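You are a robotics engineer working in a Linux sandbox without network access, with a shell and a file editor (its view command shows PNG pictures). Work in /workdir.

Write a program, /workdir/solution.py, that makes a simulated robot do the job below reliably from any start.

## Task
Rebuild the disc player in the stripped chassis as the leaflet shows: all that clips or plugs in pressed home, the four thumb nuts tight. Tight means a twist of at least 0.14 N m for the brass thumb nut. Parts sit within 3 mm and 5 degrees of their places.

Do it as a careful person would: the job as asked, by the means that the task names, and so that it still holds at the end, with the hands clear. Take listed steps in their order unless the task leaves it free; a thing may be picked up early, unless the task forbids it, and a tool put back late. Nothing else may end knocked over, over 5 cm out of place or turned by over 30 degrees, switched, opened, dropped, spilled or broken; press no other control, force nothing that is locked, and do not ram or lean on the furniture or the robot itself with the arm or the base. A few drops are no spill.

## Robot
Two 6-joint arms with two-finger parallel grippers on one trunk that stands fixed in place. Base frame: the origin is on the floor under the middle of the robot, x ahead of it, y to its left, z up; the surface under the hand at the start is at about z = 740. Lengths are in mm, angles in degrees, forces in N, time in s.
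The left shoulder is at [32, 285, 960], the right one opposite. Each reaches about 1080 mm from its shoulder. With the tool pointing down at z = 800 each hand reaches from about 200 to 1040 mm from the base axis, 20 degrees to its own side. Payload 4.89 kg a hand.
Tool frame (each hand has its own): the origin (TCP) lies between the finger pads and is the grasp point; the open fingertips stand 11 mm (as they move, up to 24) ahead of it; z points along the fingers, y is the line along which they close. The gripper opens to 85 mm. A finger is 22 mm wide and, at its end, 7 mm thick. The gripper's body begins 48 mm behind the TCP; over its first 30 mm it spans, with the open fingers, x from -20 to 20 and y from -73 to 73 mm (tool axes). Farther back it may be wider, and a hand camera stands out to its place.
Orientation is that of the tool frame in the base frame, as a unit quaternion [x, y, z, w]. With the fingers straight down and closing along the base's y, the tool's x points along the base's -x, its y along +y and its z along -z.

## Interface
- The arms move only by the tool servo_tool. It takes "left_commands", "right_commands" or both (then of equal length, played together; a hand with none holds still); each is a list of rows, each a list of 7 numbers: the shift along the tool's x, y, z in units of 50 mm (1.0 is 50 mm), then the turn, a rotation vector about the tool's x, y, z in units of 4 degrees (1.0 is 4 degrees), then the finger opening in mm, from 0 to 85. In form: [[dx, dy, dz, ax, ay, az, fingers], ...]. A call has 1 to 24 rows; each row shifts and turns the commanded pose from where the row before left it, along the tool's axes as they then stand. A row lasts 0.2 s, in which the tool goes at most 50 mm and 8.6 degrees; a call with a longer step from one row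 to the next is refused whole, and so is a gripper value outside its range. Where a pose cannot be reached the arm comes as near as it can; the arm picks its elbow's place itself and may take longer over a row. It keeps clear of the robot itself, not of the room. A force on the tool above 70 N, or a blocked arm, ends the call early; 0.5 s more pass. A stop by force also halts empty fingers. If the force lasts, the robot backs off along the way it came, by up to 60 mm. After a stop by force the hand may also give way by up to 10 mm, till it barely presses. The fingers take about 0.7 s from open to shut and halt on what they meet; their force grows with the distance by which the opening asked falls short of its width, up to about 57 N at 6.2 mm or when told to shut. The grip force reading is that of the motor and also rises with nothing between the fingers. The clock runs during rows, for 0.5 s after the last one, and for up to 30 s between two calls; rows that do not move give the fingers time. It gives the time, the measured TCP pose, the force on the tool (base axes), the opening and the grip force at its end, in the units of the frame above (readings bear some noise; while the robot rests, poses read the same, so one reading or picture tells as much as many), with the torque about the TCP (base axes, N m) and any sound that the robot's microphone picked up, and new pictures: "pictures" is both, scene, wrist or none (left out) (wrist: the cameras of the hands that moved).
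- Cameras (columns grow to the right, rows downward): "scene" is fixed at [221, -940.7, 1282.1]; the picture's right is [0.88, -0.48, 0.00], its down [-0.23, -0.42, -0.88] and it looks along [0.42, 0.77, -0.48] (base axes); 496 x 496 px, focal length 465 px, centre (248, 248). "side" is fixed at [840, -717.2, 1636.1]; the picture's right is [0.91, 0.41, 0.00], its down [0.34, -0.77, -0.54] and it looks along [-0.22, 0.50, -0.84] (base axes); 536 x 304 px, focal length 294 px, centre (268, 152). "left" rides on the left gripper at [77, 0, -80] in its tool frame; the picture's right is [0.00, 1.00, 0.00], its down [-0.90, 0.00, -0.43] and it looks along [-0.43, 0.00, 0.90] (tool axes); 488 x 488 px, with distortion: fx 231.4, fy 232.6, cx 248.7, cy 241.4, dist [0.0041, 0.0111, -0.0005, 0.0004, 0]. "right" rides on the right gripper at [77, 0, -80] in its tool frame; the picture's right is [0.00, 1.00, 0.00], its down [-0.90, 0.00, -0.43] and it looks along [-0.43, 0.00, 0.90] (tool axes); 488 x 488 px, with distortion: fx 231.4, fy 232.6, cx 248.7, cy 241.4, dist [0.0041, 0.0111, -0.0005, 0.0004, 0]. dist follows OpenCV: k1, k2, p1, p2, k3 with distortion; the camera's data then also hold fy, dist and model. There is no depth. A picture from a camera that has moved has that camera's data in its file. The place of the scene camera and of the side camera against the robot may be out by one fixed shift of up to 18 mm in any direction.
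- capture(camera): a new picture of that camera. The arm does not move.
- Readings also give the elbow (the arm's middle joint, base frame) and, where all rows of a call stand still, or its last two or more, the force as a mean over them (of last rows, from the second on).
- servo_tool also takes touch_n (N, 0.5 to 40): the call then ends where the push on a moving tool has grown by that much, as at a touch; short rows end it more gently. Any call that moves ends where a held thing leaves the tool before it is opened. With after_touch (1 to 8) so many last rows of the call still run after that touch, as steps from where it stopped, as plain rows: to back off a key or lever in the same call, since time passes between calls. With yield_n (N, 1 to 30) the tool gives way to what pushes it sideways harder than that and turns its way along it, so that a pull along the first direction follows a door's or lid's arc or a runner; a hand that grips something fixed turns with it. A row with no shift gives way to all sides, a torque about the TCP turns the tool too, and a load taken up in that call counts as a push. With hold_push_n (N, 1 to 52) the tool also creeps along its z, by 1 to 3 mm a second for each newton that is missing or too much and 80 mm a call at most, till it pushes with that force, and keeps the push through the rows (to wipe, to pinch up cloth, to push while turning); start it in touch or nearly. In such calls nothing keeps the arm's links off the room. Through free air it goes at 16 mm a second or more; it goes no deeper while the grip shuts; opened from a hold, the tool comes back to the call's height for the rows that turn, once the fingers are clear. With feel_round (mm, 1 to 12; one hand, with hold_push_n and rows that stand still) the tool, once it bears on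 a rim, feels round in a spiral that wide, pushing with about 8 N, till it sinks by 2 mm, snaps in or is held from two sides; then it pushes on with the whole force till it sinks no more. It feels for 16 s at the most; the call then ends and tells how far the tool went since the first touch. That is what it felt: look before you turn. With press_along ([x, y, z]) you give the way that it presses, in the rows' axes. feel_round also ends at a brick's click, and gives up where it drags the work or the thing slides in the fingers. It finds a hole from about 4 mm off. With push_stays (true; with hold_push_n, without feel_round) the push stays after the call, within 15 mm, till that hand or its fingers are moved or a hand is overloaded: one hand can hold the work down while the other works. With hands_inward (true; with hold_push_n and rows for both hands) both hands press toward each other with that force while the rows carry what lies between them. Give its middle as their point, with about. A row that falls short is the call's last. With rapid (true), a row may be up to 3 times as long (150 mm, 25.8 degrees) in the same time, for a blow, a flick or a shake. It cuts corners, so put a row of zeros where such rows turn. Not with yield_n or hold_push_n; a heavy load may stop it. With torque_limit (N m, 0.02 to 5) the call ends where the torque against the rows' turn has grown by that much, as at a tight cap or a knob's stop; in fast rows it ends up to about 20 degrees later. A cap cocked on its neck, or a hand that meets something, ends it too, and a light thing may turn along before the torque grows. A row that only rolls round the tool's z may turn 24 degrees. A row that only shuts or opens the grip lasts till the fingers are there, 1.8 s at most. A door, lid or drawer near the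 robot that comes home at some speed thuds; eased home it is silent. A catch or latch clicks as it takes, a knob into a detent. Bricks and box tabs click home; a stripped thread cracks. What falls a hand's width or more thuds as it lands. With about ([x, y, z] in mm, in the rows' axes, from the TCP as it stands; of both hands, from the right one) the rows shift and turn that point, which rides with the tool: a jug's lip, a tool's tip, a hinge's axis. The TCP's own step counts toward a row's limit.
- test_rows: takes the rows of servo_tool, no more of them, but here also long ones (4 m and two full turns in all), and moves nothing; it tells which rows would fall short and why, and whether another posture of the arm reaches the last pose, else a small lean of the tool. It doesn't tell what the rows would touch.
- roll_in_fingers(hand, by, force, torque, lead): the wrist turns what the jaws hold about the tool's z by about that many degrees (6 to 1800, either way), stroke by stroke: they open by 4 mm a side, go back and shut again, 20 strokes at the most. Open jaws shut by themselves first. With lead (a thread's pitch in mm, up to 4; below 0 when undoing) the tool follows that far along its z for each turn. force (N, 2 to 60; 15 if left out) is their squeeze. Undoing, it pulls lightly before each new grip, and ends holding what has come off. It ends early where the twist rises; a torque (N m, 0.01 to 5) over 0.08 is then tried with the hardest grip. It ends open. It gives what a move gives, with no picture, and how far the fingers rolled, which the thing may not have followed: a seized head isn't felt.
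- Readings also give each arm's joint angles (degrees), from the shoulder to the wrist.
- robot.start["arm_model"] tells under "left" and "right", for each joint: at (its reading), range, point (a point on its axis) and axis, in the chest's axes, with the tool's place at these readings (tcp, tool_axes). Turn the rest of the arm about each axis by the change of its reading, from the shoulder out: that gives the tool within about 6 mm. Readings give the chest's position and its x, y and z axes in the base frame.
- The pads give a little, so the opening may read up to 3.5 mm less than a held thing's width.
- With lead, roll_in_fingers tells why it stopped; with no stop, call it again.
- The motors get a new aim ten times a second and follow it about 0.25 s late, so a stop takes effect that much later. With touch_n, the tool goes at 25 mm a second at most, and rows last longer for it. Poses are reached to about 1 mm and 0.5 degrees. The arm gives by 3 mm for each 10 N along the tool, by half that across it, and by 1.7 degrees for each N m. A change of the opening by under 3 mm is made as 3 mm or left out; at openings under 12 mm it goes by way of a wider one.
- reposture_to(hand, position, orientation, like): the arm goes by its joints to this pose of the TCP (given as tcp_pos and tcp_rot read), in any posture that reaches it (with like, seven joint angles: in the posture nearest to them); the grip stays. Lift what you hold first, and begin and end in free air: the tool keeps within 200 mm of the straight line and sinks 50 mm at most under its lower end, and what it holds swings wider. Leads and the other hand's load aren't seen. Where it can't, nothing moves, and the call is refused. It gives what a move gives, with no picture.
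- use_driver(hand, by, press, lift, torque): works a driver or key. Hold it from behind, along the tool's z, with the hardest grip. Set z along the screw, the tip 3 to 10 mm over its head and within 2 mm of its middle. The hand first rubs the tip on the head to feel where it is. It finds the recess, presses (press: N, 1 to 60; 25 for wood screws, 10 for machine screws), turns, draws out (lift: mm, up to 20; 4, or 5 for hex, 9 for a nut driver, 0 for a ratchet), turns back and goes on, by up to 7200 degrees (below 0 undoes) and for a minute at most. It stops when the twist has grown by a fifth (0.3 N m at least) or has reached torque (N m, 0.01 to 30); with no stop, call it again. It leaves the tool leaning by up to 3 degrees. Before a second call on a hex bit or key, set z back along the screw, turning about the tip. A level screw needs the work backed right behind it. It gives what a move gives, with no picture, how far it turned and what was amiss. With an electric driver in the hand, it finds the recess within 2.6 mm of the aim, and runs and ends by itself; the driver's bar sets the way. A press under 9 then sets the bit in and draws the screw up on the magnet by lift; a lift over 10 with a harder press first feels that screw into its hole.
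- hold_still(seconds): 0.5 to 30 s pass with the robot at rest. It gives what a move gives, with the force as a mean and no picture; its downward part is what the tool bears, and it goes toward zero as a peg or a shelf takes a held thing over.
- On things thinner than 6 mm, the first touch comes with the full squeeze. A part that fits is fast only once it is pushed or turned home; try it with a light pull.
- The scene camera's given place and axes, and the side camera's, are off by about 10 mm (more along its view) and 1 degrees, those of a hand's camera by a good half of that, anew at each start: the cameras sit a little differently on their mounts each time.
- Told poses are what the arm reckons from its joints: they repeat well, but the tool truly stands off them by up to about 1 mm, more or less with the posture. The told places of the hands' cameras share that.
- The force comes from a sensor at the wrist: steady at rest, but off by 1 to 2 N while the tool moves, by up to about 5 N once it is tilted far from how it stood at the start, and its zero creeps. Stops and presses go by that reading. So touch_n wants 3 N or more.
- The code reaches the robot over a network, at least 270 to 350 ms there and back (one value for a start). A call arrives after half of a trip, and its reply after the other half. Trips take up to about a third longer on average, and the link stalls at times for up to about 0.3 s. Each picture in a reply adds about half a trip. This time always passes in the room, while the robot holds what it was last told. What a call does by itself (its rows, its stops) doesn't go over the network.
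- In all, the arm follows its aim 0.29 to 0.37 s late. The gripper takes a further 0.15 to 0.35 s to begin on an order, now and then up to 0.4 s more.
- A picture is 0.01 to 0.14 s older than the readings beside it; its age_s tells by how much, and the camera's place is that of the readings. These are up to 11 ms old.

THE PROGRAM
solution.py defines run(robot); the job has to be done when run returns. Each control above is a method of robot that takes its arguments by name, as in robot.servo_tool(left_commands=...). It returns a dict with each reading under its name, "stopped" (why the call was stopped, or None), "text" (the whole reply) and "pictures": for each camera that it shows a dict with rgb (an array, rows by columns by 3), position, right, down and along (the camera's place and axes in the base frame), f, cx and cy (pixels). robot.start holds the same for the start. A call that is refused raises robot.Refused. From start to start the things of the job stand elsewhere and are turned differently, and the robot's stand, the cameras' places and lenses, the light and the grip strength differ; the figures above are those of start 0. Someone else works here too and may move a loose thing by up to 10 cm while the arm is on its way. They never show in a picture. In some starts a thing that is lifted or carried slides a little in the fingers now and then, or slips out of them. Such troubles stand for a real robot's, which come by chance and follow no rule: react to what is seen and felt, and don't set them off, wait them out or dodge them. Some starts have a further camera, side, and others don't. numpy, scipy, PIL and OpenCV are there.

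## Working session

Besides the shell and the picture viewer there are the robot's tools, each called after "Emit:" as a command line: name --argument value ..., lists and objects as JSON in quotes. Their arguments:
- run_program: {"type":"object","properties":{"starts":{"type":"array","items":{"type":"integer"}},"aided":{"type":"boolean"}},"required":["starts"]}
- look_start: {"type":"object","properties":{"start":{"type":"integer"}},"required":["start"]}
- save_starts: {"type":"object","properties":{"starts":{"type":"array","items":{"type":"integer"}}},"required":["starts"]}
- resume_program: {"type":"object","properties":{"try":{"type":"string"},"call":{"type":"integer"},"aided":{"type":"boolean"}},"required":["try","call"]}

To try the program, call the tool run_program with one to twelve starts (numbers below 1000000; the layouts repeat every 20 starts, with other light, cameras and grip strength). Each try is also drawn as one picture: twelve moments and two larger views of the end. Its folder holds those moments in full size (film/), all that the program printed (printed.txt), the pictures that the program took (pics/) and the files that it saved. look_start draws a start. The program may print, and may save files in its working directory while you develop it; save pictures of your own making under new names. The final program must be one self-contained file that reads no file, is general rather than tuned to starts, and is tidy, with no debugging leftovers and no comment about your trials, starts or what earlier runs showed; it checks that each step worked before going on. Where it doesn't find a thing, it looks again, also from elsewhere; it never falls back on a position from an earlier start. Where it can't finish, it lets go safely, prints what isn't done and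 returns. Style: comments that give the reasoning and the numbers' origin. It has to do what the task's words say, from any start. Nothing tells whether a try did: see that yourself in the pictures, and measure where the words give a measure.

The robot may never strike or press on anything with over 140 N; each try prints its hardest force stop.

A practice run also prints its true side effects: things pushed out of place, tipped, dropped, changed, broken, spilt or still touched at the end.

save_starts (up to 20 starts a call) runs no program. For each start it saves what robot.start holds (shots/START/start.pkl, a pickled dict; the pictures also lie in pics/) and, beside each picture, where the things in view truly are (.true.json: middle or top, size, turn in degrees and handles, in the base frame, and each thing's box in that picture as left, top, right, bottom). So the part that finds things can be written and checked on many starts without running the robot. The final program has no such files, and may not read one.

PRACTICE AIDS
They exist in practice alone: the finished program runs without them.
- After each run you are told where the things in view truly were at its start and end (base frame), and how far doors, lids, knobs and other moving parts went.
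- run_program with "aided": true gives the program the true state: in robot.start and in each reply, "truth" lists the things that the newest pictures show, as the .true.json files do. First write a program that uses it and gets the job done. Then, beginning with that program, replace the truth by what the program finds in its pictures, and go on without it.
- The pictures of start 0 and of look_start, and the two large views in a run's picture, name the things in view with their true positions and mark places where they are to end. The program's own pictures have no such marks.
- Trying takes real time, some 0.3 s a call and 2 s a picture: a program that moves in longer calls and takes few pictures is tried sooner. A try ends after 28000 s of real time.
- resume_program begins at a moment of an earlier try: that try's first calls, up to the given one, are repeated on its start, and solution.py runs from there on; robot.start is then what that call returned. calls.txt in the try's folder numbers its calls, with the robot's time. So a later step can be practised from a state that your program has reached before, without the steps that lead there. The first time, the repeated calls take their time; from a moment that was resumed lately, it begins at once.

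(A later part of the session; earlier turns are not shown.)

```bash
cd /workdir && mkdir -p view && cat > t_truth.py <<'E'
import json,glob,pickle
for s in range(20):
    t=json.load(open(f'shots/{s}/pics/000_scene.true.json'))
    st=pickle.load(open(f'shots/{s}/start.pkl','rb'))
    print('==',s,list(st['pictures']),st['left_tcp_pos'],st['right_tcp_pos'],st['chest position'], st['pictures']['left']['rgb'].shape, st['pictures']['left']['f'])
    for x in t['things']:
        extra={k:v for k,v in x.items() if k not in('name','centre','size','yaw','tilt','foot_top_z','box')}
        print('  %-26s'%x['name'],x['centre'],x['size'],x['yaw'],x['tilt'],x['foot_top_z'],extra or '')
E
python3 t_truth.py | head -230
```

```text
== 0 ['scene', 'right', 'left', 'side'] [645.8, 163.1, 1009.0] [552.6, -342.2, 1043.7] [-0.0, -0.0, 960.0] (488, 488, 3) 231.4
  stripped player chassis    [577.0, -75.0, 777.0] [361.0, 200.0, 59.0] -90.0 0 [748.0, 807.0] 
  mains switch block         [701.0, 339.0, 762.0] [38.0, 28.0, 28.0] 77.0 0 [748.0, 776.0] 
  blue rubber damper         [298.0, 323.0, 746.0] [16.0, 16.0, 12.0] 168.0 0 [740.0, 752.0] 
  blue rubber damper         [307.0, 283.0, 746.0] [16.0, 16.0, 12.0] -122.0 0 [740.0, 752.0] 
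  blue rubber damper         [760.0, 185.0, 754.0] [16.0, 16.0, 12.0] -33.0 0 [748.0, 760.0] 
  blue rubber damper         [602.0, 374.0, 747.0] [16.0, 16.0, 12.0] -180.0 90 [737.0, 758.0] 
  black disc drive           [516.0, 212.0, 764.0] [136.0, 136.0, 32.0] -16.0 0 [748.0, 780.0] 
  blue display board         [794.0, -505.0, 751.0] [100.0, 10.0, 36.0] -58.0 97 [740.0, 762.0] 
  black front panel          [734.0, -35.0, 771.0] [355.0, 10.0, 46.0] -90.0 0 [748.0, 794.0] 
  brown mains board          [684.0, 215.0, 762.0] [68.0, 130.0, 28.0] 0.0 0 [748.0, 776.0] 
  green decoder board        [550.0, -337.0, 762.0] [88.0, 136.0, 28.0] -90.0 0 [748.0, 776.0] 
  white ceramic fuse         [808.0, 297.0, 743.0] [32.0, 6.0, 6.0] -143.0 135 [739.0, 747.0] 
  finned cooler              [669.0, -324.0, 758.0] [54.0, 28.0, 21.0] 25.0 0 [748.0, 769.0] 
  tuner module               [655.0, -438.0, 754.0] [12.0, 51.0, 33.0] 167.0 90 [748.0, 760.0] 
  brass thumb nut            [515.0, -410.0, 754.0] [19.0, 19.0, 13.0] -179.0 0 [748.0, 761.0] 
  brass thumb nut            [609.0, -477.0, 754.0] [19.0, 19.0, 13.0] 46.0 0 [748.0, 761.0] 
== 1 ['scene', 'right', 'left', 'side'] [641.4, 157.5, 1035.9] [637.5, -423.3, 1089.3] [0.1, -0.0, 960.0] (488, 488, 3) 231.4
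  stripped player chassis    [577.0, -75.0, 777.0] [361.0, 200.0, 59.0] -90.0 0 [748.0, 807.0] 
  mains switch block         [632.0, 361.0, 762.0] [38.0, 28.0, 28.0] -71.0 0 [748.0, 776.0] 
  blue rubber damper         [452.0, 259.0, 746.0] [16.0, 16.0, 12.0] -50.0 0 [740.0, 752.0] 
  blue rubber damper         [398.0, 132.0, 746.0] [16.0, 16.0, 12.0] -67.0 0 [740.0, 752.0] 
  blue rubber damper         [666.0, 304.0, 754.0] [16.0, 16.0, 12.0] 152.0 0 [748.0, 760.0] 
  blue rubber damper         [767.0, 148.0, 754.0] [16.0, 16.0, 12.0] 8.0 0 [748.0, 760.0] 
  black disc drive           [547.0, 210.0, 764.0] [136.0, 136.0, 32.0] -90.0 0 [748.0, 780.0] 
  blue display board         [779.0, -505.0, 753.0] [100.0, 10.0, 36.0] 41.0 90 [748.0, 758.0] 
  black front panel          [734.0, -35.0, 771.0] [355.0, 10.0, 46.0] -90.0 0 [748.0, 794.0] 
  brown mains board          [684.0, 215.0, 762.0] [68.0, 130.0, 28.0] 0.0 0 [748.0, 776.0] 
  green decoder board        [488.0, -325.0, 762.0] [88.0, 136.0, 28.0] -98.0 0 [748.0, 776.0] 
  white ceramic fuse         [800.0, 209.0, 743.0] [32.0, 6.0, 6.0] -44.0 158 [739.0, 747.0] 
  finned cooler              [618.0, -325.0, 758.0] [54.0, 28.0, 21.0] -149.0 0 [748.0, 769.0] 
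  tuner module               [612.0, -389.0, 754.0] [12.0, 51.0, 33.0] -110.0 90 [748.0, 760.0] 
  brass thumb nut            [667.0, -418.0, 754.0] [19.0, 19.0, 13.0] 92.0 0 [748.0, 761.0] 
  brass thumb nut            [642.0, -467.0, 754.0] [19.0, 19.0, 13.0] -116.0 0 [748.0, 761.0] 
== 2 ['scene', 'right', 'left', 'side'] [533.5, 171.6, 1053.7] [506.2, -242.6, 1096.7] [-0.1, 0.0, 960.1] (488, 488, 3) 231.4
  stripped player chassis    [577.0, -25.0, 777.0] [361.0, 200.0, 59.0] -90.0 0 [748.0, 807.0] 
  mains switch block         [662.0, 371.0, 762.0] [38.0, 28.0, 28.0] 135.0 0 [748.0, 776.0] 
  blue rubber damper         [368.0, 222.0, 746.0] [16.0, 16.0, 12.0] -154.0 0 [740.0, 752.0] 
  blue rubber damper         [420.0, 217.0, 746.0] [16.0, 16.0, 12.0] -82.0 0 [740.0, 752.0] 
  blue rubber damper         [718.0, 353.0, 754.0] [16.0, 16.0, 12.0] 6.0 0 [748.0, 760.0] 
  blue rubber damper         [743.0, 318.0, 754.0] [16.0, 16.0, 12.0] -123.0 0 [748.0, 760.0] 
  black disc drive           [547.0, 260.0, 764.0] [136.0, 136.0, 32.0] -90.0 0 [748.0, 780.0] 
  blue display board         [757.0, -456.0, 753.0] [100.0, 10.0, 36.0] 54.0 90 [748.0, 758.0] 
  black front panel          [734.0, 15.0, 771.0] [355.0, 10.0, 46.0] -90.0 0 [748.0, 794.0] 
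  brown mains board          [684.0, 265.0, 762.0] [68.0, 130.0, 28.0] 0.0 0 [748.0, 776.0] 
  green decoder board        [492.0, -270.0, 762.0] [88.0, 136.0, 28.0] 85.0 0 [748.0, 776.0] 
  white ceramic fuse         [726.0, 407.0, 751.0] [32.0, 6.0, 6.0] 62.0 1 [748.0, 754.0] 
  finned cooler              [672.0, -294.0, 758.0] [54.0, 28.0, 21.0] 11.0 0 [748.0, 769.0] 
  tuner module               [673.0, -386.0, 754.0] [12.0, 51.0, 33.0] 85.0 90 [748.0, 760.0] 
  brass thumb nut            [598.0, -360.0, 754.0] [19.0, 19.0, 13.0] -17.0 0 [748.0, 761.0] 
  brass thumb nut            [415.0, -423.0, 746.0] [19.0, 19.0, 13.0] -17.0 0 [740.0, 753.0] 
== 3 ['scene', 'right', 'left', 'side'] [520.1, 210.6, 1108.5] [603.7, -281.8, 1026.4] [-0.1, -0.1, 959.9] (488, 488, 3) 231.4
  stripped player chassis    [627.0, -25.0, 777.0] [361.0, 200.0, 59.0] -90.0 0 [748.0, 807.0] 
  mains switch block         [848.0, 428.0, 754.0] [38.0, 28.0, 28.0] -69.0 0 [740.0, 768.0] 
  blue rubber damper         [606.0, 384.0, 754.0] [16.0, 16.0, 12.0] -70.0 0 [748.0, 760.0] 
  blue rubber damper         [468.0, 241.0, 746.0] [16.0, 16.0, 12.0] -103.0 0 [740.0, 752.0] 
  blue rubber damper         [676.0, 429.0, 747.0] [16.0, 16.0, 12.0] 50.0 90 [737.0, 758.0] 
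  blue rubber damper         [783.0, 373.0, 754.0] [16.0, 16.0, 12.0] 33.0 0 [748.0, 760.0] 
  black disc drive           [597.0, 260.0, 764.0] [136.0, 136.0, 32.0] -90.0 0 [748.0, 780.0] 
  blue display board         [804.0, -407.0, 753.0] [100.0, 10.0, 36.0] -17.0 90 [748.0, 758.0] 
  black front panel          [784.0, 15.0, 771.0] [355.0, 10.0, 46.0] -90.0 0 [748.0, 794.0] 
  brown mains board          [734.0, 265.0, 762.0] [68.0, 130.0, 28.0] 0.0 0 [748.0, 776.0] 
  green decoder board        [600.0, -287.0, 762.0] [88.0, 136.0, 28.0] -90.0 0 [748.0, 776.0] 
  white ceramic fuse         [802.0, 318.0, 751.0] [32.0, 6.0, 6.0] -2.0 0 [748.0, 754.0] 
  finned cooler              [709.0, -287.0, 758.0] [54.0, 28.0, 21.0] 93.0 0 [748.0, 769.0] 
  tuner module               [718.0, -365.0, 754.0] [12.0, 51.0, 33.0] -45.0 90 [748.0, 760.0] 
  brass thumb nut            [588.0, -412.0, 754.0] [19.0, 19.0, 13.0] 66.0 0 [748.0, 761.0] 
  brass thumb nut            [537.0, -462.0, 754.0] [19.0, 19.0, 13.0] 78.0 0 [748.0, 761.0] 
== 4 ['scene', 'right', 'left', 'side'] [550.6, 102.5, 1107.6] [585.9, -368.7, 1049.3] [0.1, 0.0, 960.0] (488, 488, 3) 231.4
  stripped player chassis    [627.0, -75.0, 777.0] [361.0, 200.0, 59.0] -90.0 0 [748.0, 807.0] 
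  mains switch block         [817.0, 376.0, 758.0] [38.0, 28.0, 28.0] -179.0 24 [740.0, 777.0] 
  blue rubber damper         [437.0, 115.0, 746.0] [16.0, 16.0, 12.0] 61.0 0 [740.0, 752.0] 
  blue rubber damper         [522.0, 374.0, 747.0] [16.0, 16.0, 12.0] 180.0 90 [737.0, 758.0] 
  blue rubber damper         [668.0, 354.0, 754.0] [16.0, 16.0, 12.0] -12.0 0 [748.0, 760.0] 
  blue rubber damper         [730.0, 374.0, 749.0] [16.0, 16.0, 12.0] 19.0 37 [738.0, 760.0] 
  black disc drive           [597.0, 210.0, 764.0] [136.0, 136.0, 32.0] -90.0 0 [748.0, 780.0] 
  blue display board         [701.0, -489.0, 753.0] [100.0, 10.0, 36.0] 131.0 90 [748.0, 758.0] 
  black front panel          [784.0, -35.0, 771.0] [355.0, 10.0, 46.0] -90.0 0 [748.0, 794.0] 
  brown mains board          [734.0, 215.0, 762.0] [68.0, 130.0, 28.0] 0.0 0 [748.0, 776.0] 
  green decoder board        [600.0, -337.0, 762.0] [88.0, 136.0, 28.0] -90.0 0 [748.0, 776.0] 
  white ceramic fuse         [735.0, 325.0, 751.0] [32.0, 6.0, 6.0] -82.0 0 [748.0, 754.0] 
  finned cooler              [714.0, -313.0, 758.0] [54.0, 28.0, 21.0] -90.0 0 [748.0, 769.0] 
  tuner module               [748.0, -404.0, 754.0] [12.0, 51.0, 33.0] 95.0 90 [748.0, 760.0] 
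  brass thumb nut            [550.0, -425.0, 754.0] [19.0, 19.0, 13.0] -90.0 0 [748.0, 761.0] 
  brass thumb nut            [466.0, -499.0, 746.0] [19.0, 19.0, 13.0] -83.0 0 [740.0, 753.0] 
== 5 ['scene', 'right', 'left', 'side'] [540.0, 150.9, 1054.5] [613.5, -314.4, 1095.0] [-0.0, -0.0, 959.9] (488, 488, 3) 231.4
  stripped player chassis    [677.0, -25.0, 777.0] [361.0, 200.0, 59.0] -90.0 0 [748.0, 807.0] 
  mains switch block         [811.0, 396.0, 762.0] [38.0, 28.0, 28.0] 12.0 0 [748.0, 776.0] 
  blue rubber damper         [510.0, 154.0, 746.0] [16.0, 16.0, 12.0] 10.0 0 [740.0, 752.0] 
  blue rubber damper         [443.0, 153.0, 746.0] [16.0, 16.0, 12.0] 120.0 0 [740.0, 752.0] 
  blue rubber damper         [724.0, 414.0, 754.0] [16.0, 16.0, 12.0] -33.0 0 [748.0, 760.0] 
  blue rubber damper         [876.0, 207.0, 754.0] [16.0, 16.0, 12.0] 105.0 0 [748.0, 760.0] 
  black disc drive           [647.0, 260.0, 764.0] [136.0, 136.0, 32.0] -90.0 0 [748.0, 780.0] 
  blue display board         [875.0, -455.0, 753.0] [100.0, 10.0, 36.0] -143.0 90 [748.0, 758.0] 
  black front panel          [834.0, 15.0, 771.0] [355.0, 10.0, 46.0] -90.0 0 [748.0, 794.0] 
  brown mains board          [784.0, 265.0, 762.0] [68.0, 130.0, 28.0] 0.0 0 [748.0, 776.0] 
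  green decoder board        [650.0, -287.0, 762.0] [88.0, 136.0, 28.0] -90.0 0 [748.0, 776.0] 
  white ceramic fuse         [848.0, 310.0, 751.0] [32.0, 6.0, 6.0] -4.0 0 [748.0, 754.0] 
  finned cooler              [764.0, -263.0, 758.0] [54.0, 28.0, 21.0] -90.0 0 [748.0, 769.0] 
  tuner module               [570.0, -383.0, 754.0] [12.0, 51.0, 33.0] 162.0 90 [748.0, 760.0] 
  brass thumb nut            [772.0, -387.0, 754.0] [19.0, 19.0, 13.0] -68.0 0 [748.0, 761.0] 
  brass thumb nut            [706.0, -459.0, 754.0] [19.0, 19.0, 13.0] 120.0 0 [748.0, 761.0] 
== 6 ['scene', 'right', 'left', 'side'] [628.2, 203.2, 1105.5] [663.5, -303.5, 1082.5] [-0.0, 0.0, 960.2] (488, 488, 3) 231.4
  stripped player chassis    [627.0, -25.0, 777.0] [361.0, 200.0, 59.0] -90.0 0 [748.0, 807.0] 
  mains switch block         [818.0, 374.0, 762.0] [38.0, 28.0, 28.0] -135.0 0 [748.0, 776.0] 
  blue rubber damper         [516.0, 427.0, 747.0] [16.0, 16.0, 12.0] 0.0 90 [737.0, 758.0] 
  blue rubber damper         [384.0, 412.0, 746.0] [16.0, 16.0, 12.0] -35.0 0 [740.0, 752.0] 
  blue rubber damper         [717.0, 381.0, 754.0] [16.0, 16.0, 12.0] 79.0 0 [748.0, 760.0] 
  blue rubber damper         [842.0, 300.0, 747.0] [16.0, 16.0, 12.0] 90.0 90 [737.0, 758.0] 
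  black disc drive           [578.0, 250.0, 764.0] [136.0, 136.0, 32.0] 170.0 0 [748.0, 780.0] 
  blue display board         [776.0, -397.0, 766.0] [100.0, 10.0, 36.0] -90.0 1 [748.0, 784.0] 
  black front panel          [784.0, 15.0, 771.0] [355.0, 10.0, 46.0] -90.0 0 [748.0, 794.0] 
  brown mains board          [734.0, 265.0, 762.0] [68.0, 130.0, 28.0] 0.0 0 [748.0, 776.0] 
  green decoder board        [600.0, -287.0, 762.0] [88.0, 136.0, 28.0] -90.0 0 [748.0, 776.0] 
  white ceramic fuse         [842.0, 227.0, 743.0] [32.0, 6.0, 6.0] -114.0 22 [739.0, 747.0] 
  finned cooler              [679.0, -375.0, 758.0] [54.0, 28.0, 21.0] 173.0 0 [748.0, 769.0] 
  tuner module               [706.0, -315.0, 755.0] [12.0, 51.0, 33.0] 63.0 95 [748.0, 763.0] 
  brass thumb nut            [552.0, -402.0, 754.0] [19.0, 19.0, 13.0] 82.0 0 [748.0, 761.0] 
  brass thumb nut            [473.0, -440.0, 746.0] [19.0, 19.0, 13.0] -145.0 0 [740.0, 753.0] 
== 7 ['scene', 'right', 'left', 'side'] [542.6, 140.5, 1098.2] [518.7, -289.8, 1069.9] [0.1, -0.1, 960.0] (488, 488, 3) 231.4
  stripped player chassis    [577.0, -75.0, 777.0] [361.0, 200.0, 59.0] -90.0 0 [748.0, 807.0] 
  mains switch block         [794.0, 342.0, 759.0] [38.0, 28.0, 28.0] 72.0 19 [739.0, 778.0] 
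  blue rubber damper         [410.0, 127.0, 746.0] [16.0, 16.0, 12.0] 109.0 0 [740.0, 752.0] 
  blue rubber damper         [426.0, 351.0, 746.0] [16.0, 16.0, 12.0] -144.0 0 [740.0, 752.0] 
  blue rubber damper         [706.0, 305.0, 754.0] [16.0, 16.0, 12.0] -2.0 0 [748.0, 760.0] 
  blue rubber damper         [732.0, 360.0, 754.0] [16.0, 16.0, 12.0] -58.0 0 [748.0, 760.0] 
  black disc drive           [547.0, 210.0, 764.0] [136.0, 136.0, 32.0] -90.0 0 [748.0, 780.0] 
  blue display board         [777.0, -487.0, 753.0] [100.0, 10.0, 36.0] -102.0 90 [748.0, 758.0] 
  black front panel          [734.0, -35.0, 771.0] [355.0, 10.0, 46.0] -90.0 0 [748.0, 794.0] 
  brown mains board          [684.0, 215.0, 762.0] [68.0, 130.0, 28.0] 0.0 0 [748.0, 776.0] 
  green decoder board        [550.0, -337.0, 762.0] [88.0, 136.0, 28.0] -90.0 0 [748.0, 776.0] 
  white ceramic fuse         [794.0, 177.0, 743.0] [32.0, 6.0, 6.0] -118.0 112 [739.0, 747.0] 
  finned cooler              [664.0, -313.0, 758.0] [54.0, 28.0, 21.0] -90.0 0 [748.0, 769.0] 
  tuner module               [645.0, -424.0, 754.0] [12.0, 51.0, 33.0] 179.0 90 [748.0, 760.0] 
  brass thumb nut            [494.0, -459.0, 754.0] [19.0, 19.0, 13.0] 161.0 0 [748.0, 761.0] 
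  brass thumb nut            [453.0, -512.0, 748.0] [19.0, 19.0, 13.0] 115.0 23 [737.0, 759.0] 
== 8 ['scene', 'right', 'left', 'side'] [579.6, 263.4, 1023.4] [518.9, -211.3, 1070.1] [0.1, -0.0, 959.9] (488, 488, 3) 231.4
  stripped player chassis    [627.0, 25.0, 777.0] [361.0, 200.0, 59.0] -90.0 0 [748.0, 807.0] 
  mains switch block         [672.0, 474.0, 760.0] [38.0, 28.0, 28.0] -103.0 21 [739.0, 781.0] 
  blue rubber damper         [455.0, 313.0, 746.0] [16.0, 16.0, 12.0] -128.0 0 [740.0, 752.0] 
  blue rubber damper         [560.0, 464.0, 754.0] [16.0, 16.0, 12.0] 103.0 0 [748.0, 760.0] 
  blue rubber damper         [809.0, 442.0, 754.0] [16.0, 16.0, 12.0] -58.0 0 [748.0, 760.0] 
  blue rubber damper         [797.0, 363.0, 754.0] [16.0, 16.0, 12.0] -121.0 0 [748.0, 760.0] 
  black disc drive           [597.0, 310.0, 764.0] [136.0, 136.0, 32.0] -90.0 0 [748.0, 780.0] 
  blue display board         [745.0, -383.0, 753.0] [100.0, 10.0, 36.0] 82.0 90 [748.0, 758.0] 
  black front panel          [784.0, 65.0, 771.0] [355.0, 10.0, 46.0] -90.0 0 [748.0, 794.0] 
  brown mains board          [734.0, 315.0, 762.0] [68.0, 130.0, 28.0] 0.0 0 [748.0, 776.0] 
  green decoder board        [600.0, -237.0, 762.0] [88.0, 136.0, 28.0] -90.0 0 [748.0, 776.0] 
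  white ceramic fuse         [844.0, 388.0, 743.0] [32.0, 6.0, 6.0] -100.0 135 [739.0, 747.0] 
  finned cooler              [714.0, -213.0, 758.0] [54.0, 28.0, 21.0] -90.0 0 [748.0, 769.0] 
  tuner module               [728.0, -309.0, 754.0] [12.0, 51.0, 33.0] 151.0 90 [748.0, 760.0] 
  brass thumb nut            [561.0, -326.0, 754.0] [19.0, 19.0, 13.0] 167.0 0 [748.0, 761.0] 
  brass thumb nut            [658.0, -425.0, 749.0] [19.0, 19.0, 13.0] 179.0 90 [738.0, 761.0] 
== 9 ['scene', 'right', 'left', 'side'] [644.7, 210.4, 1038.6] [684.4, -291.1, 999.7] [-0.1, -0.2, 960.2] (488, 488, 3) 231.4
  stripped player chassis    [727.0, 25.0, 777.0] [361.0, 200.0, 59.0] -90.0 0 [748.0, 807.0] 
  mains switch block         [819.0, 434.0, 762.0] [38.0, 28.0, 28.0] 180.0 0 [748.0, 776.0] 
  blue rubber damper         [680.0, 475.0, 746.0] [16.0, 16.0, 12.0] -93.0 0 [740.0, 752.0] 
  blue rubber damper         [624.0, 422.0, 754.0] [16.0, 16.0, 12.0] 37.0 0 [748.0, 760.0] 
  blue rubber damper         [924.0, 273.0, 754.0] [16.0, 16.0, 12.0] -148.0 0 [748.0, 760.0] 
  black disc drive           [697.0, 310.0, 764.0] [136.0, 136.0, 32.0] -90.0 0 [748.0, 780.0] 
  blue display board         [936.0, -358.0, 752.0] [100.0, 10.0, 36.0] 135.0 84 [740.0, 765.0] 
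  black front panel          [884.0, 65.0, 771.0] [355.0, 10.0, 46.0] -90.0 0 [748.0, 794.0] 
  brown mains board          [834.0, 315.0, 762.0] [68.0, 130.0, 28.0] 0.0 0 [748.0, 776.0] 
  green decoder board        [700.0, -237.0, 762.0] [88.0, 136.0, 28.0] -90.0 0 [748.0, 776.0] 
  white ceramic fuse         [921.0, 327.0, 751.0] [32.0, 6.0, 6.0] -81.0 0 [748.0, 754.0] 
  finned cooler              [814.0, -213.0, 758.0] [54.0, 28.0, 21.0] -90.0 0 [748.0, 769.0] 
  tuner module               [816.0, -287.0, 766.0] [12.0, 51.0, 33.0] -90.0 0 [750.0, 783.0] 
  brass thumb nut            [730.0, -357.0, 754.0] [19.0, 19.0, 13.0] 60.0 0 [748.0, 761.0] 
  brass thumb nut            [791.0, -378.0, 754.0] [19.0, 19.0, 13.0] -153.0 0 [748.0, 761.0] 
  brass thumb nut            [790.0, -330.0, 754.0] [19.0, 19.0, 13.0] 66.0 0 [748.0, 761.0] 
== 10 ['scene', 'right', 'left', 'side'] [554.2, 83.2, 1006.0] [583.1, -321.9, 1027.5] [-0.0, -0.0, 960.0] (488, 488, 3) 231.4
  stripped player chassis    [727.0, -75.0, 777.0] [361.0, 200.0, 59.0] -90.0 0 [748.0, 807.0] 
  mains switch block         [840.0, 347.0, 762.0] [38.0, 28.0, 28.0] 78.0 0 [748.0, 776.0] 
  blue rubber damper         [604.0, 134.0, 746.0] [16.0, 16.0, 12.0] -65.0 0 [740.0, 752.0] 
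  blue rubber damper         [502.0, 119.0, 746.0] [16.0, 16.0, 12.0] -77.0 0 [740.0, 752.0] 
  blue rubber damper         [913.0, 161.0, 754.0] [16.0, 16.0, 12.0] -34.0 0 [748.0, 760.0] 
  blue rubber damper         [900.0, 373.0, 747.0] [16.0, 16.0, 12.0] 2.0 90 [737.0, 758.0] 
  black disc drive           [697.0, 210.0, 764.0] [136.0, 136.0, 32.0] -90.0 0 [748.0, 780.0] 
  blue display board         [874.0, -296.0, 753.0] [100.0, 10.0, 36.0] -84.0 90 [748.0, 758.0] 
  black front panel          [884.0, -35.0, 771.0] [355.0, 10.0, 46.0] -90.0 0 [748.0, 794.0] 
  brown mains board          [834.0, 215.0, 762.0] [68.0, 130.0, 28.0] 0.0 0 [748.0, 776.0] 
  green decoder board        [700.0, -337.0, 762.0] [88.0, 136.0, 28.0] -90.0 0 [748.0, 776.0] 
  white ceramic fuse         [897.0, 290.0, 751.0] [32.0, 6.0, 6.0] -2.0 0 [748.0, 754.0] 
  finned cooler              [814.0, -313.0, 758.0] [54.0, 28.0, 21.0] -90.0 0 [748.0, 769.0] 
  tuner module               [759.0, -405.0, 754.0] [12.0, 51.0, 33.0] 165.0 90 [748.0, 760.0] 
  brass thumb nut            [786.0, -442.0, 754.0] [19.0, 19.0, 13.0] 105.0 0 [748.0, 761.0] 
  brass thumb nut            [604.0, -506.0, 748.0] [19.0, 19.0, 13.0] -124.0 24 [737.0, 760.0] 
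== 11 ['scene', 'right', 'left', 'side'] [644.8, 299.0, 1100.9] [532.3, -175.7, 1106.0] [-0.2, -0.1, 960.1] (488, 488, 3) 231.4
  stripped player chassis    [677.0, 75.0, 777.0] [361.0, 200.0, 59.0] -90.0 0 [748.0, 807.0] 
  mains switch block         [802.0, 466.0, 762.0] [38.0, 28.0, 28.0] -142.0 0 [748.0, 776.0] 
  blue rubber damper         [622.0, 473.0, 754.0] [16.0, 16.0, 12.0] -70.0 0 [748.0, 760.0] 
  blue rubber damper         [629.0, 508.0, 754.0] [16.0, 16.0, 12.0] -104.0 0 [748.0, 760.0] 
  blue rubber damper         [694.0, 524.0, 749.0] [16.0, 16.0, 12.0] 161.0 34 [738.0, 760.0] 
  blue rubber damper         [802.0, 527.0, 747.0] [16.0, 16.0, 12.0] -1.0 90 [737.0, 758.0] 
  black disc drive           [605.0, 363.0, 764.0] [136.0, 136.0, 32.0] 104.0 0 [748.0, 780.0] 
  blue display board         [889.0, -353.0, 752.0] [100.0, 10.0, 36.0] 50.0 83 [740.0, 764.0] 
  black front panel          [834.0, 115.0, 771.0] [355.0, 10.0, 46.0] -90.0 0 [748.0, 794.0] 
  brown mains board          [784.0, 365.0, 762.0] [68.0, 130.0, 28.0] 0.0 0 [748.0, 776.0] 
  green decoder board        [650.0, -187.0, 762.0] [88.0, 136.0, 28.0] -90.0 0 [748.0, 776.0] 
  white ceramic fuse         [876.0, 475.0, 751.0] [32.0, 6.0, 6.0] 44.0 1 [748.0, 754.0] 
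  finned cooler              [717.0, -281.0, 758.0] [54.0, 28.0, 21.0] -6.0 0 [748.0, 769.0] 
  tuner module               [766.0, -237.0, 766.0] [12.0, 51.0, 33.0] -90.0 0 [750.0, 783.0] 
  brass thumb nut            [629.0, -266.0, 754.0] [19.0, 19.0, 13.0] -15.0 0 [748.0, 761.0] 
  brass thumb nut            [568.0, -326.0, 754.0] [19.0, 19.0, 13.0] -150.0 0 [748.0, 761.0] 
== 12 ['scene', 'right', 'left', 'side'] [615.8, 225.7, 1096.6] [716.8, -344.8, 1001.9] [0.1, 0.0, 960.0] (488, 488, 3) 231.4
  stripped player chassis    [577.0, 25.0, 777.0] [361.0, 200.0, 59.0] -90.0 0 [748.0, 807.0] 
  mains switch block         [776.0, 393.0, 762.0] [38.0, 28.0, 28.0] -93.0 0 [748.0, 776.0] 
  blue rubber damper         [372.0, 262.0, 746.0] [16.0, 16.0, 12.0] 11.0 0 [740.0, 752.0] 
  blue rubber damper         [426.0, 309.0, 746.0] [16.0, 16.0, 12.0] -38.0 0 [740.0, 752.0] 
  blue rubber damper         [639.0, 475.0, 746.0] [16.0, 16.0, 12.0] -11.0 0 [740.0, 752.0] 
  blue rubber damper         [690.0, 420.0, 754.0] [16.0, 16.0, 12.0] 8.0 0 [748.0, 760.0] 
  black disc drive           [547.0, 310.0, 764.0] [136.0, 136.0, 32.0] -90.0 0 [748.0, 780.0] 
  blue display board         [790.0, -377.0, 752.0] [100.0, 10.0, 36.0] -116.0 99 [740.0, 763.0] 
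  black front panel          [734.0, 65.0, 771.0] [355.0, 10.0, 46.0] -90.0 0 [748.0, 794.0] 
  brown mains board          [684.0, 315.0, 762.0] [68.0, 130.0, 28.0] 0.0 0 [748.0, 776.0] 
  green decoder board        [519.0, -221.0, 762.0] [88.0, 136.0, 28.0] 90.0 0 [748.0, 776.0] 
  white ceramic fuse         [757.0, 315.0, 759.0] [32.0, 6.0, 6.0] -90.0 0 [756.0, 762.0] 
  finned cooler              [491.0, -304.0, 758.0] [54.0, 28.0, 21.0] 25.0 0 [748.0, 769.0] 
  tuner module               [659.0, -322.0, 754.0] [12.0, 51.0, 33.0] -4.0 90 [748.0, 760.0] 
  brass thumb nut            [611.0, -196.0, 754.0] [19.0, 19.0, 13.0] -95.0 0 [748.0, 761.0] 
  brass thumb nut            [424.0, -397.0, 746.0] [19.0, 19.0, 13.0] 117.0 0 [740.0, 753.0] 
== 13 ['scene', 'right', 'left', 'side'] [664.4, 251.4, 1020.5] [685.6, -377.1, 1047.2] [-0.0, -0.0, 959.9] (488, 488, 3) 231.4
  stripped player chassis    [727.0, 25.0, 777.0] [361.0, 200.0, 59.0] -90.0 0 [748.0, 807.0] 
  mains switch block         [836.0, 441.0, 762.0] [38.0, 28.0, 28.0] 167.0 0 [748.0, 776.0] 
  blue rubber damper         [602.0, 276.0, 746.0] [16.0, 16.0, 12.0] -172.0 0 [740.0, 752.0] 
  blue rubber damper         [580.0, 386.0, 746.0] [16.0, 16.0, 12.0] -150.0 0 [740.0, 752.0] 
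  blue rubber damper         [914.0, 384.0, 754.0] [16.0, 16.0, 12.0] -75.0 0 [748.0, 760.0] 
  black disc drive           [697.0, 310.0, 764.0] [136.0, 136.0, 32.0] -90.0 0 [748.0, 780.0] 
  blue display board         [910.0, -419.0, 752.0] [100.0, 10.0, 36.0] 86.0 89 [740.0, 765.0] 
  black front panel          [884.0, 65.0, 771.0] [355.0, 10.0, 46.0] -90.0 0 [748.0, 794.0] Traceback (most recent call last):
  File "/workdir/t_truth.py", line 8, in <module>
    print('  %-26s'%x['name'],x['centre'],x['size'],x['yaw'],x['tilt'],x['foot_top_z'],extra or '')
    ~~~~~^^^^^^^^^^^^^^^^^^^^^^^^^^^^^^^^^^^^^^^^^^^^^^^^^^^^^^^^^^^^^^^^^^^^^^^^^^^^^^^^^^^^^^^^^^
BrokenPipeError: [Errno 32] Broken pipe
```

```bash
cd /workdir && python3 -c "
import cv2,numpy as np
ims=[cv2.resize(cv2.imread(f'shots/{s}/pics/000_scene.png'),(496,496)) for s in range(20)]
for k in range(2):
    g=np.vstack([np.hstack(ims[k*10+i*4:k*10+i*4+4]+[np.zeros((496,496,3),np.uint8)]*(4-len(ims[k*10+i*4:min(k*10+10,k*10+i*4+4)]))if False else ims[k*8+i*4:k*8+i*4+4]) for i in range(2)])
    cv2.imwrite(f'view/scenes{k}.png',g)
"
```

```text
(no output)
```

View /workdir/view/scenes0.png

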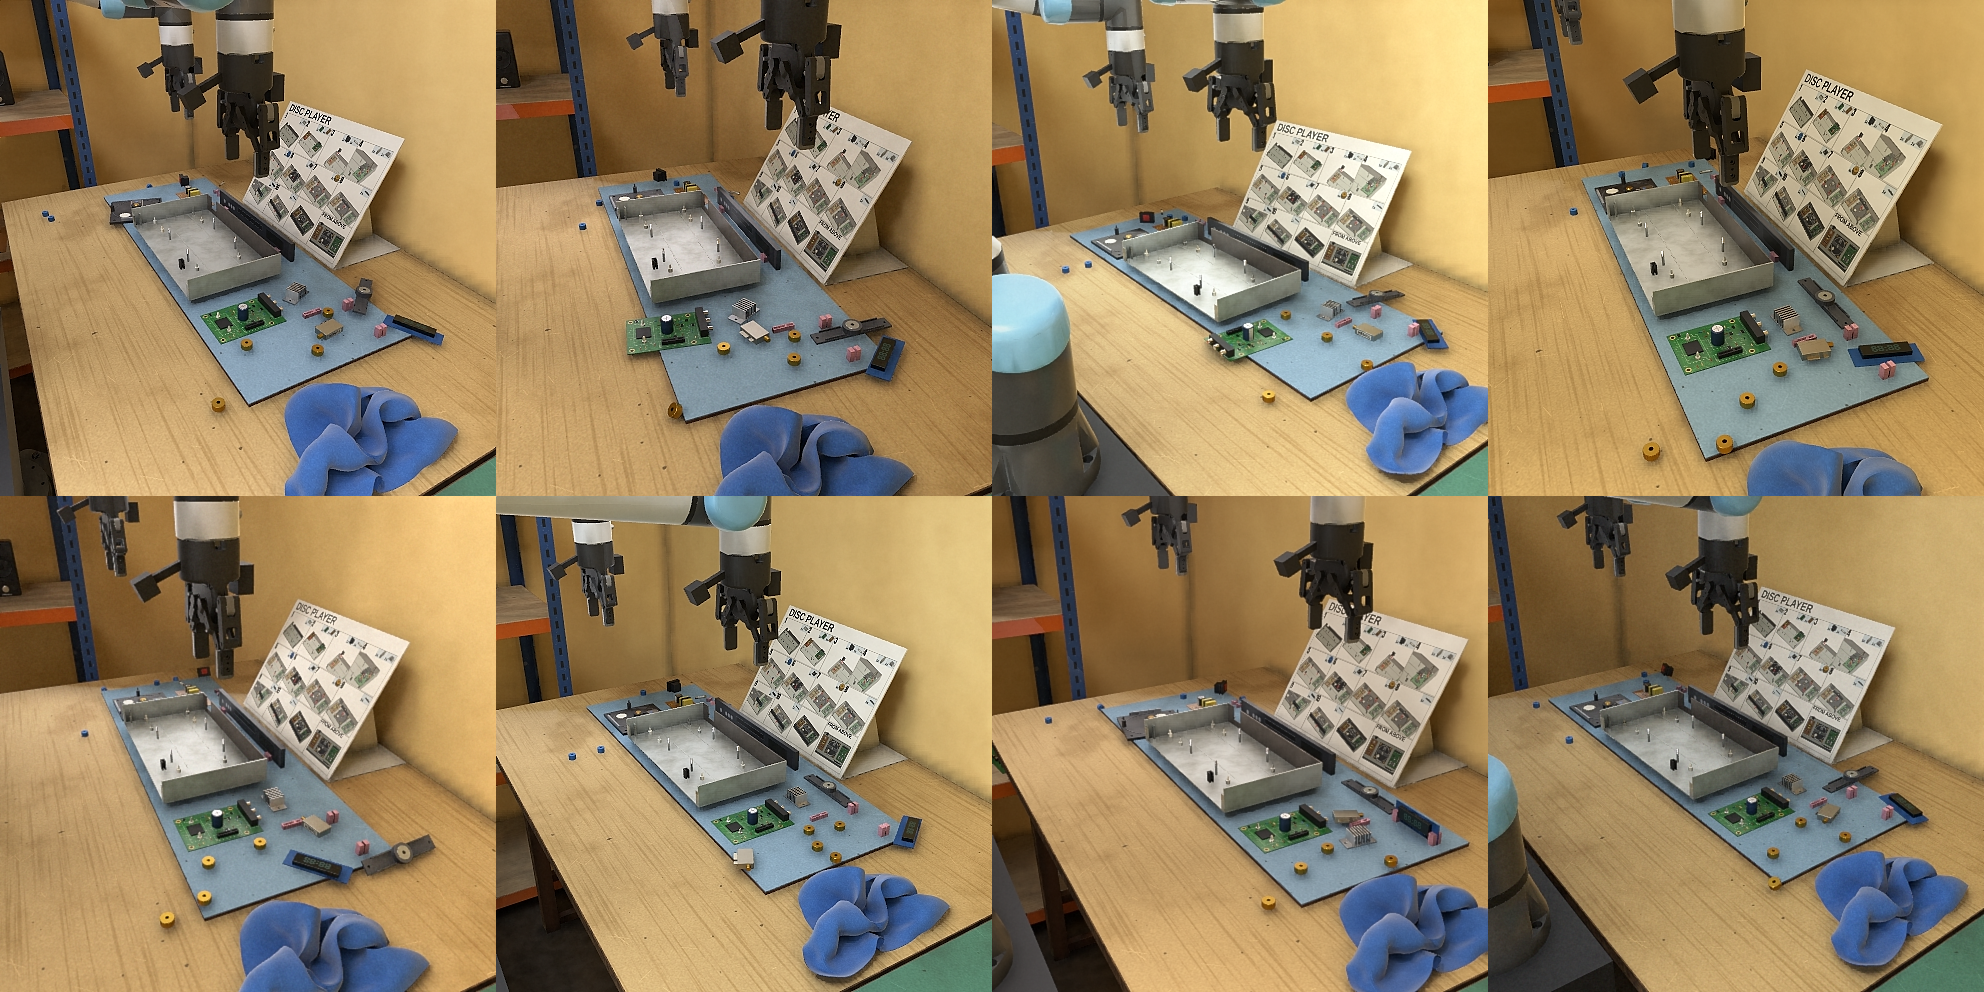

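```bash
cd /workdir && python3 t_truth.py | tail -n +226 | cut -c1-110 | grep -v -e "front panel" | awk '{$1=$1};1' | sed 's/\.0//g'
```

```text
blue rubber damper [580, 386, 746] [16, 16, 12] -150 0 [740, 752]
blue rubber damper [914, 384, 754] [16, 16, 12] -75 0 [748, 760]
black disc drive [697, 310, 764] [136, 136, 32] -90 0 [748, 780]
blue display board [910, -419, 752] [100, 10, 36] 86 89 [740, 765]
brown mains board [834, 315, 762] [68, 130, 28] 0 0 [748, 776]
green decoder board [700, -237, 762] [88, 136, 28] -90 0 [748, 776]
white ceramic fuse [768, 458, 751] [32, 6, 6] 127 1 [748, 754]
finned cooler [825, -204, 758] [54, 28, 21] 116 0 [748, 769]
tuner module [817, -287, 766] [12, 51, 33] -90 0 [750, 783]
brass thumb nut [653, -308, 754] [19, 19, 13] -18 0 [748, 761]
brass thumb nut [562, -415, 746] [19, 19, 13] 31 0 [740, 753]
brass thumb nut [761, -338, 754] [19, 19, 13] 63 0 [748, 761]
== 14 ['scene', 'right', 'left', 'side'] [596.9, 268.1, 1017.7] [640.9, -312.2, 1045.3] [-0, -0.1, 960] (4
stripped player chassis [627, 75, 777] [361, 200, 59] -90 0 [748, 807]
mains switch block [690, 528, 759] [38, 28, 28] 42 15 [740, 779]
blue rubber damper [350, 252, 746] [16, 16, 12] -22 0 [740, 752]
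blue rubber damper [550, 502, 754] [16, 16, 12] -13 0 [748, 760]
blue rubber damper [691, 396, 754] [16, 16, 12] -155 0 [748, 760]
blue rubber damper [805, 315, 754] [16, 16, 12] 92 0 [748, 760]
black disc drive [551, 360, 764] [136, 136, 32] 7 0 [748, 780]
blue display board [754, -327, 753] [100, 10, 36] -119 90 [748, 758]
brown mains board [819, 473, 762] [68, 130, 28] 77 0 [748, 776]
green decoder board [600, -187, 762] [88, 136, 28] -90 0 [748, 776]
white ceramic fuse [643, 420, 751] [32, 6, 6] 87 0 [748, 754]
finned cooler [747, -163, 758] [54, 28, 21] 7 0 [748, 769]
tuner module [619, -258, 754] [12, 51, 33] -23 90 [748, 760]
brass thumb nut [532, -271, 754] [19, 19, 13] -104 0 [748, 761]
brass thumb nut [540, -321, 754] [19, 19, 13] 13 0 [748, 761]
== 15 ['scene', 'right', 'left', 'side'] [630.3, 211.8, 1071.9] [553.9, -305.6, 1007.1] [-0, 0, 960] (48
stripped player chassis [577, 25, 777] [361, 200, 59] -90 0 [748, 807]
mains switch block [716, 417, 762] [38, 28, 28] -90 0 [748, 776]
blue rubber damper [557, 456, 754] [16, 16, 12] 74 0 [748, 760]
blue rubber damper [374, 314, 746] [16, 16, 12] 81 0 [740, 752]
blue rubber damper [626, 406, 754] [16, 16, 12] 36 0 [748, 760]
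blue rubber damper [769, 427, 754] [16, 16, 12] 140 0 [748, 760]
black disc drive [547, 310, 764] [136, 136, 32] -90 0 [748, 780]
blue display board [726, -347, 766] [100, 10, 36] -90 1 [748, 784]
brown mains board [684, 315, 762] [68, 130, 28] 0 0 [748, 776]
green decoder board [550, -237, 762] [88, 136, 28] -90 0 [748, 776]
white ceramic fuse [621, 449, 751] [32, 6, 6] 64 0 [748, 754]
finned cooler [679, -365, 758] [54, 28, 21] -54 0 [748, 769]
tuner module [679, -268, 755] [12, 51, 33] 82 95 [748, 763]
brass thumb nut [491, -333, 754] [19, 19, 13] 5 0 [748, 761]
brass thumb nut [484, -367, 754] [19, 19, 13] 80 0 [748, 761]
== 16 ['scene', 'right', 'left', 'side'] [660.2, 350.1, 999.3] [536, -163.6, 1056.3] [-0, 0, 960.2] (488
stripped player chassis [677, 75, 777] [361, 200, 59] -90 0 [748, 807]
mains switch block [860, 472, 762] [38, 28, 28] 165 0 [748, 776]
blue rubber damper [491, 455, 746] [16, 16, 12] -53 0 [740, 752]
blue rubber damper [512, 346, 746] [16, 16, 12] -90 0 [740, 752]
blue rubber damper [785, 467, 754] [16, 16, 12] -73 0 [748, 760]
blue rubber damper [694, 508, 754] [16, 16, 12] 145 0 [748, 760]
black disc drive [647, 360, 764] [136, 136, 32] -90 0 [748, 780]
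blue display board [826, -297, 766] [100, 10, 36] -90 1 [748, 784]
brown mains board [784, 365, 762] [68, 130, 28] 0 0 [748, 776]
green decoder board [650, -187, 762] [88, 136, 28] -90 0 [748, 776]
white ceramic fuse [896, 290, 743] [32, 6, 6] -142 68 [739, 747]
finned cooler [767, -292, 758] [54, 28, 21] -120 0 [748, 769]
tuner module [787, -179, 754] [12, 51, 33] 102 90 [748, 760]
brass thumb nut [706, -261, 754] [19, 19, 13] 2 0 [748, 761]
brass thumb nut [554, -319, 749] [19, 19, 13] 160 44 [736, 762]
== 17 ['scene', 'right', 'left', 'side'] [629.8, 264, 1029.5] [615.4, -228, 1006.8] [0.2, -0.1, 960.1] (48
stripped player chassis [577, 25, 777] [361, 200, 59] -90 0 [748, 807]
mains switch block [792, 448, 759] [38, 28, 28] 57 19 [739, 780]
blue rubber damper [329, 339, 746] [16, 16, 12] 28 0 [740, 752]
blue rubber damper [565, 481, 747] [16, 16, 12] 168 90 [737, 758]
blue rubber damper [791, 328, 746] [16, 16, 12] -11 0 [740, 752]
blue rubber damper [639, 451, 754] [16, 16, 12] 60 0 [748, 760]
black disc drive [547, 310, 764] [136, 136, 32] -90 0 [748, 780]
blue display board [763, -354, 753] [100, 10, 36] 13 90 [748, 758]
brown mains board [684, 315, 762] [68, 130, 28] 0 0 [748, 776]
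green decoder board [550, -237, 762] [88, 136, 28] -90 0 [748, 776]
white ceramic fuse [765, 261, 751] [32, 6, 6] 87 0 [748, 754]
finned cooler [661, -228, 758] [54, 28, 21] 34 0 [748, 769]
tuner module [583, -335, 754] [12, 51, 33] 98 90 [748, 760]
brass thumb nut [524, -324, 754] [19, 19, 13] 93 0 [748, 761]
brass thumb nut [608, -386, 754] [19, 19, 13] 174 0 [748, 761]
== 18 ['scene', 'right', 'left', 'side'] [610, 276.1, 1104] [651.2, -321.5, 1061.4] [0.2, -0.1, 960] (48
stripped player chassis [627, -25, 777] [361, 200, 59] -90 0 [748, 807]
mains switch block [846, 358, 759] [38, 28, 28] -48 15 [740, 778]
blue rubber damper [449, 173, 746] [16, 16, 12] 16 0 [740, 752]
blue rubber damper [458, 368, 746] [16, 16, 12] 30 0 [740, 752]
blue rubber damper [636, 406, 754] [16, 16, 12] 125 0 [748, 760]
blue rubber damper [693, 424, 749] [16, 16, 12] 173 41 [738, 761]
black disc drive [597, 260, 764] [136, 136, 32] -90 0 [748, 780]
blue display board [816, -419, 753] [100, 10, 36] 125 90 [748, 758]
brown mains board [734, 265, 762] [68, 130, 28] 0 0 [748, 776]
green decoder board [547, -276, 762] [88, 136, 28] 83 0 [748, 776]
white ceramic fuse [680, 401, 751] [32, 6, 6] 177 0 [748, 754]
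finned cooler [708, -390, 758] [54, 28, 21] -150 0 [748, 769]
tuner module [642, -373, 754] [12, 51, 33] -146 90 [748, 760]
brass thumb nut [558, -402, 754] [19, 19, 13] -127 0 [748, 761]
brass thumb nut [661, -477, 749] [19, 19, 13] -175 90 [738, 761]
== 19 ['scene', 'right', 'left', 'side'] [530.6, 278.7, 1042.9] [531.3, -178.2, 1019.9] [-0.2, 0, 959.9] (48
stripped player chassis [677, 75, 777] [361, 200, 59] -90 0 [748, 807]
mains switch block [788, 507, 762] [38, 28, 28] 142 0 [748, 776]
blue rubber damper [537, 546, 746] [16, 16, 12] -109 0 [740, 752]
blue rubber damper [512, 388, 746] [16, 16, 12] 121 0 [740, 752]
blue rubber damper [723, 491, 754] [16, 16, 12] 116 0 [748, 760]
blue rubber damper [865, 468, 754] [16, 16, 12] -66 0 [748, 760]
black disc drive [647, 360, 764] [136, 136, 32] -90 0 [748, 780]
blue display board [788, -319, 753] [100, 10, 36] 32 90 [748, 758]
brown mains board [784, 365, 762] [68, 130, 28] 0 0 [748, 776]
green decoder board [650, -187, 762] [88, 136, 28] -90 0 [748, 776]
white ceramic fuse [845, 455, 751] [32, 6, 6] -96 0 [748, 754]
finned cooler [768, -203, 758] [54, 28, 21] -35 0 [748, 769]
tuner module [693, -304, 754] [12, 51, 33] -136 90 [748, 760]
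brass thumb nut [611, -279, 754] [19, 19, 13] 138 0 [748, 761]
brass thumb nut [554, -371, 746] [19, 19, 13] -95 0 [740, 753]
```

```bash
cd /workdir && cat > t_tri.py <<'E'
import pickle,numpy as np
s=pickle.load(open('shots/0/start.pkl','rb'))
def ray(c,u,v):
    p=s['pictures'][c]
    d=p['along']+p['right']*(u-p['cx'])/p['f']+p['down']*(v-p['cy'])/p.get('fy',p['f'])
    return p['position'],d
def onz(c,u,v,z):
    o,d=ray(c,u,v); return o+d*(z-o[2])/d[2]
def ony(c,u,v,y):
    o,d=ray(c,u,v); return o+d*(y-o[1])/d[1]
b=onz('scene',336,269,740);print(b)
print(ony('scene',404,138,b[1]))
print(onz('left',237,275,740),onz('right',280,305,740))
E
python3 t_tri.py
cat > solution.py <<'E'
import numpy as np, cv2, os, sys, pickle
from scipy.spatial.transform import Rotation as Rot

class Arms:
    def __init__(s, robot):
        s.r=robot; s.last=robot.start
    def pose(s,h):
        return np.array(s.last[h+'_tcp_pos'],float), Rot.from_quat(s.last[h+'_tcp_rot']).as_matrix()
    def rows(s,h,p1,R1,g,step=45,ang=8):
        p,R=s.pose(h)
        rv=Rot.from_matrix(R.T@R1).as_rotvec()
        n=int(max(1,np.ceil(np.linalg.norm(p1-p)/step),np.ceil(np.degrees(np.linalg.norm(rv))/ang)))
        out=[]
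        for i in range(n):
            Ri=R@Rot.from_rotvec(rv*i/n).as_matrix()
            out.append(list(Ri.T@(p1-p)/n/50)+list(np.degrees(rv)/n/4)+[g])
        return out
    def go(s,h,p1,R1,g=85,pictures='none',**k):
        rows=s.rows(h,np.array(p1,float),R1,g)
        for i in range(0,len(rows),24):
            s.last=s.r.servo_tool(**{h+'_commands':rows[i:i+24]},pictures=pictures if i+24>=len(rows) else 'none',**k)
        p,R=s.pose(h)
        print(h,'aim',np.round(p1,1),'got',p,'err',np.round(np.degrees(Rot.from_matrix(R.T@R1).as_rotvec()),2),s.last['stopped'],s.last['t'])
        return s.last
DOWN=np.diag([-1.,1,-1])
def run(robot):
    print(os.getcwd(),sys.path,os.listdir('.'), os.path.exists('/workdir/shots'))
    print([m for m in dir(robot) if not m.startswith('_')])
    a=Arms(robot)
    # leaflet: bottom at x=800, leaning
    b=np.array([803,0,740.]); up=np.array([0.5,0,0.866]); n=np.array([-0.866,0,0.5])
    R=Rot.from_euler('y',-30,degrees=True).as_matrix()@DOWN
    cam=R@np.array([77,0,-80.])
    a.go('left',[600,400,1050],DOWN)
    c=b+up*150+np.array([0,-70,0])+n*260
    a.go('right',c-cam,R,pictures='both')
    print(a.last['text'])
    for t in (250,160,75):
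        for y in (-225,-120,-15,90):
            c=b+up*t+np.array([0,y,0])+n*135
            a.go('right',c-cam,R,pictures='wrist')
E
```

```text
[ 816.60825531 -257.77644438  740.        ]
[ 961.46807859 -257.77644438 1015.55736887]
[802.19878141 142.42730757 740.        ] [ 805.29474046 -275.77507002  740.        ]
```

```bash
cd /workdir && sed -i 's/n\*135/n*150/; s/up=np.array(\[0.5,0,0.866\]); n=np.array(\[-0.866,0,0.5\])/up=np.array([0.46,0,0.888]); n=np.array([-0.888,0,0.46])/' solution.py && tail -14 solution.py
```

```text
    print([m for m in dir(robot) if not m.startswith('_')])
    a=Arms(robot)
    # leaflet: bottom at x=800, leaning
    b=np.array([803,0,740.]); up=np.array([0.46,0,0.888]); n=np.array([-0.888,0,0.46])
    R=Rot.from_euler('y',-30,degrees=True).as_matrix()@DOWN
    cam=R@np.array([77,0,-80.])
    a.go('left',[600,400,1050],DOWN)
    c=b+up*150+np.array([0,-70,0])+n*260
    a.go('right',c-cam,R,pictures='both')
    print(a.last['text'])
    for t in (250,160,75):
        for y in (-225,-120,-15,90):
            c=b+up*t+np.array([0,y,0])+n*150
            a.go('right',c-cam,R,pictures='wrist')
```

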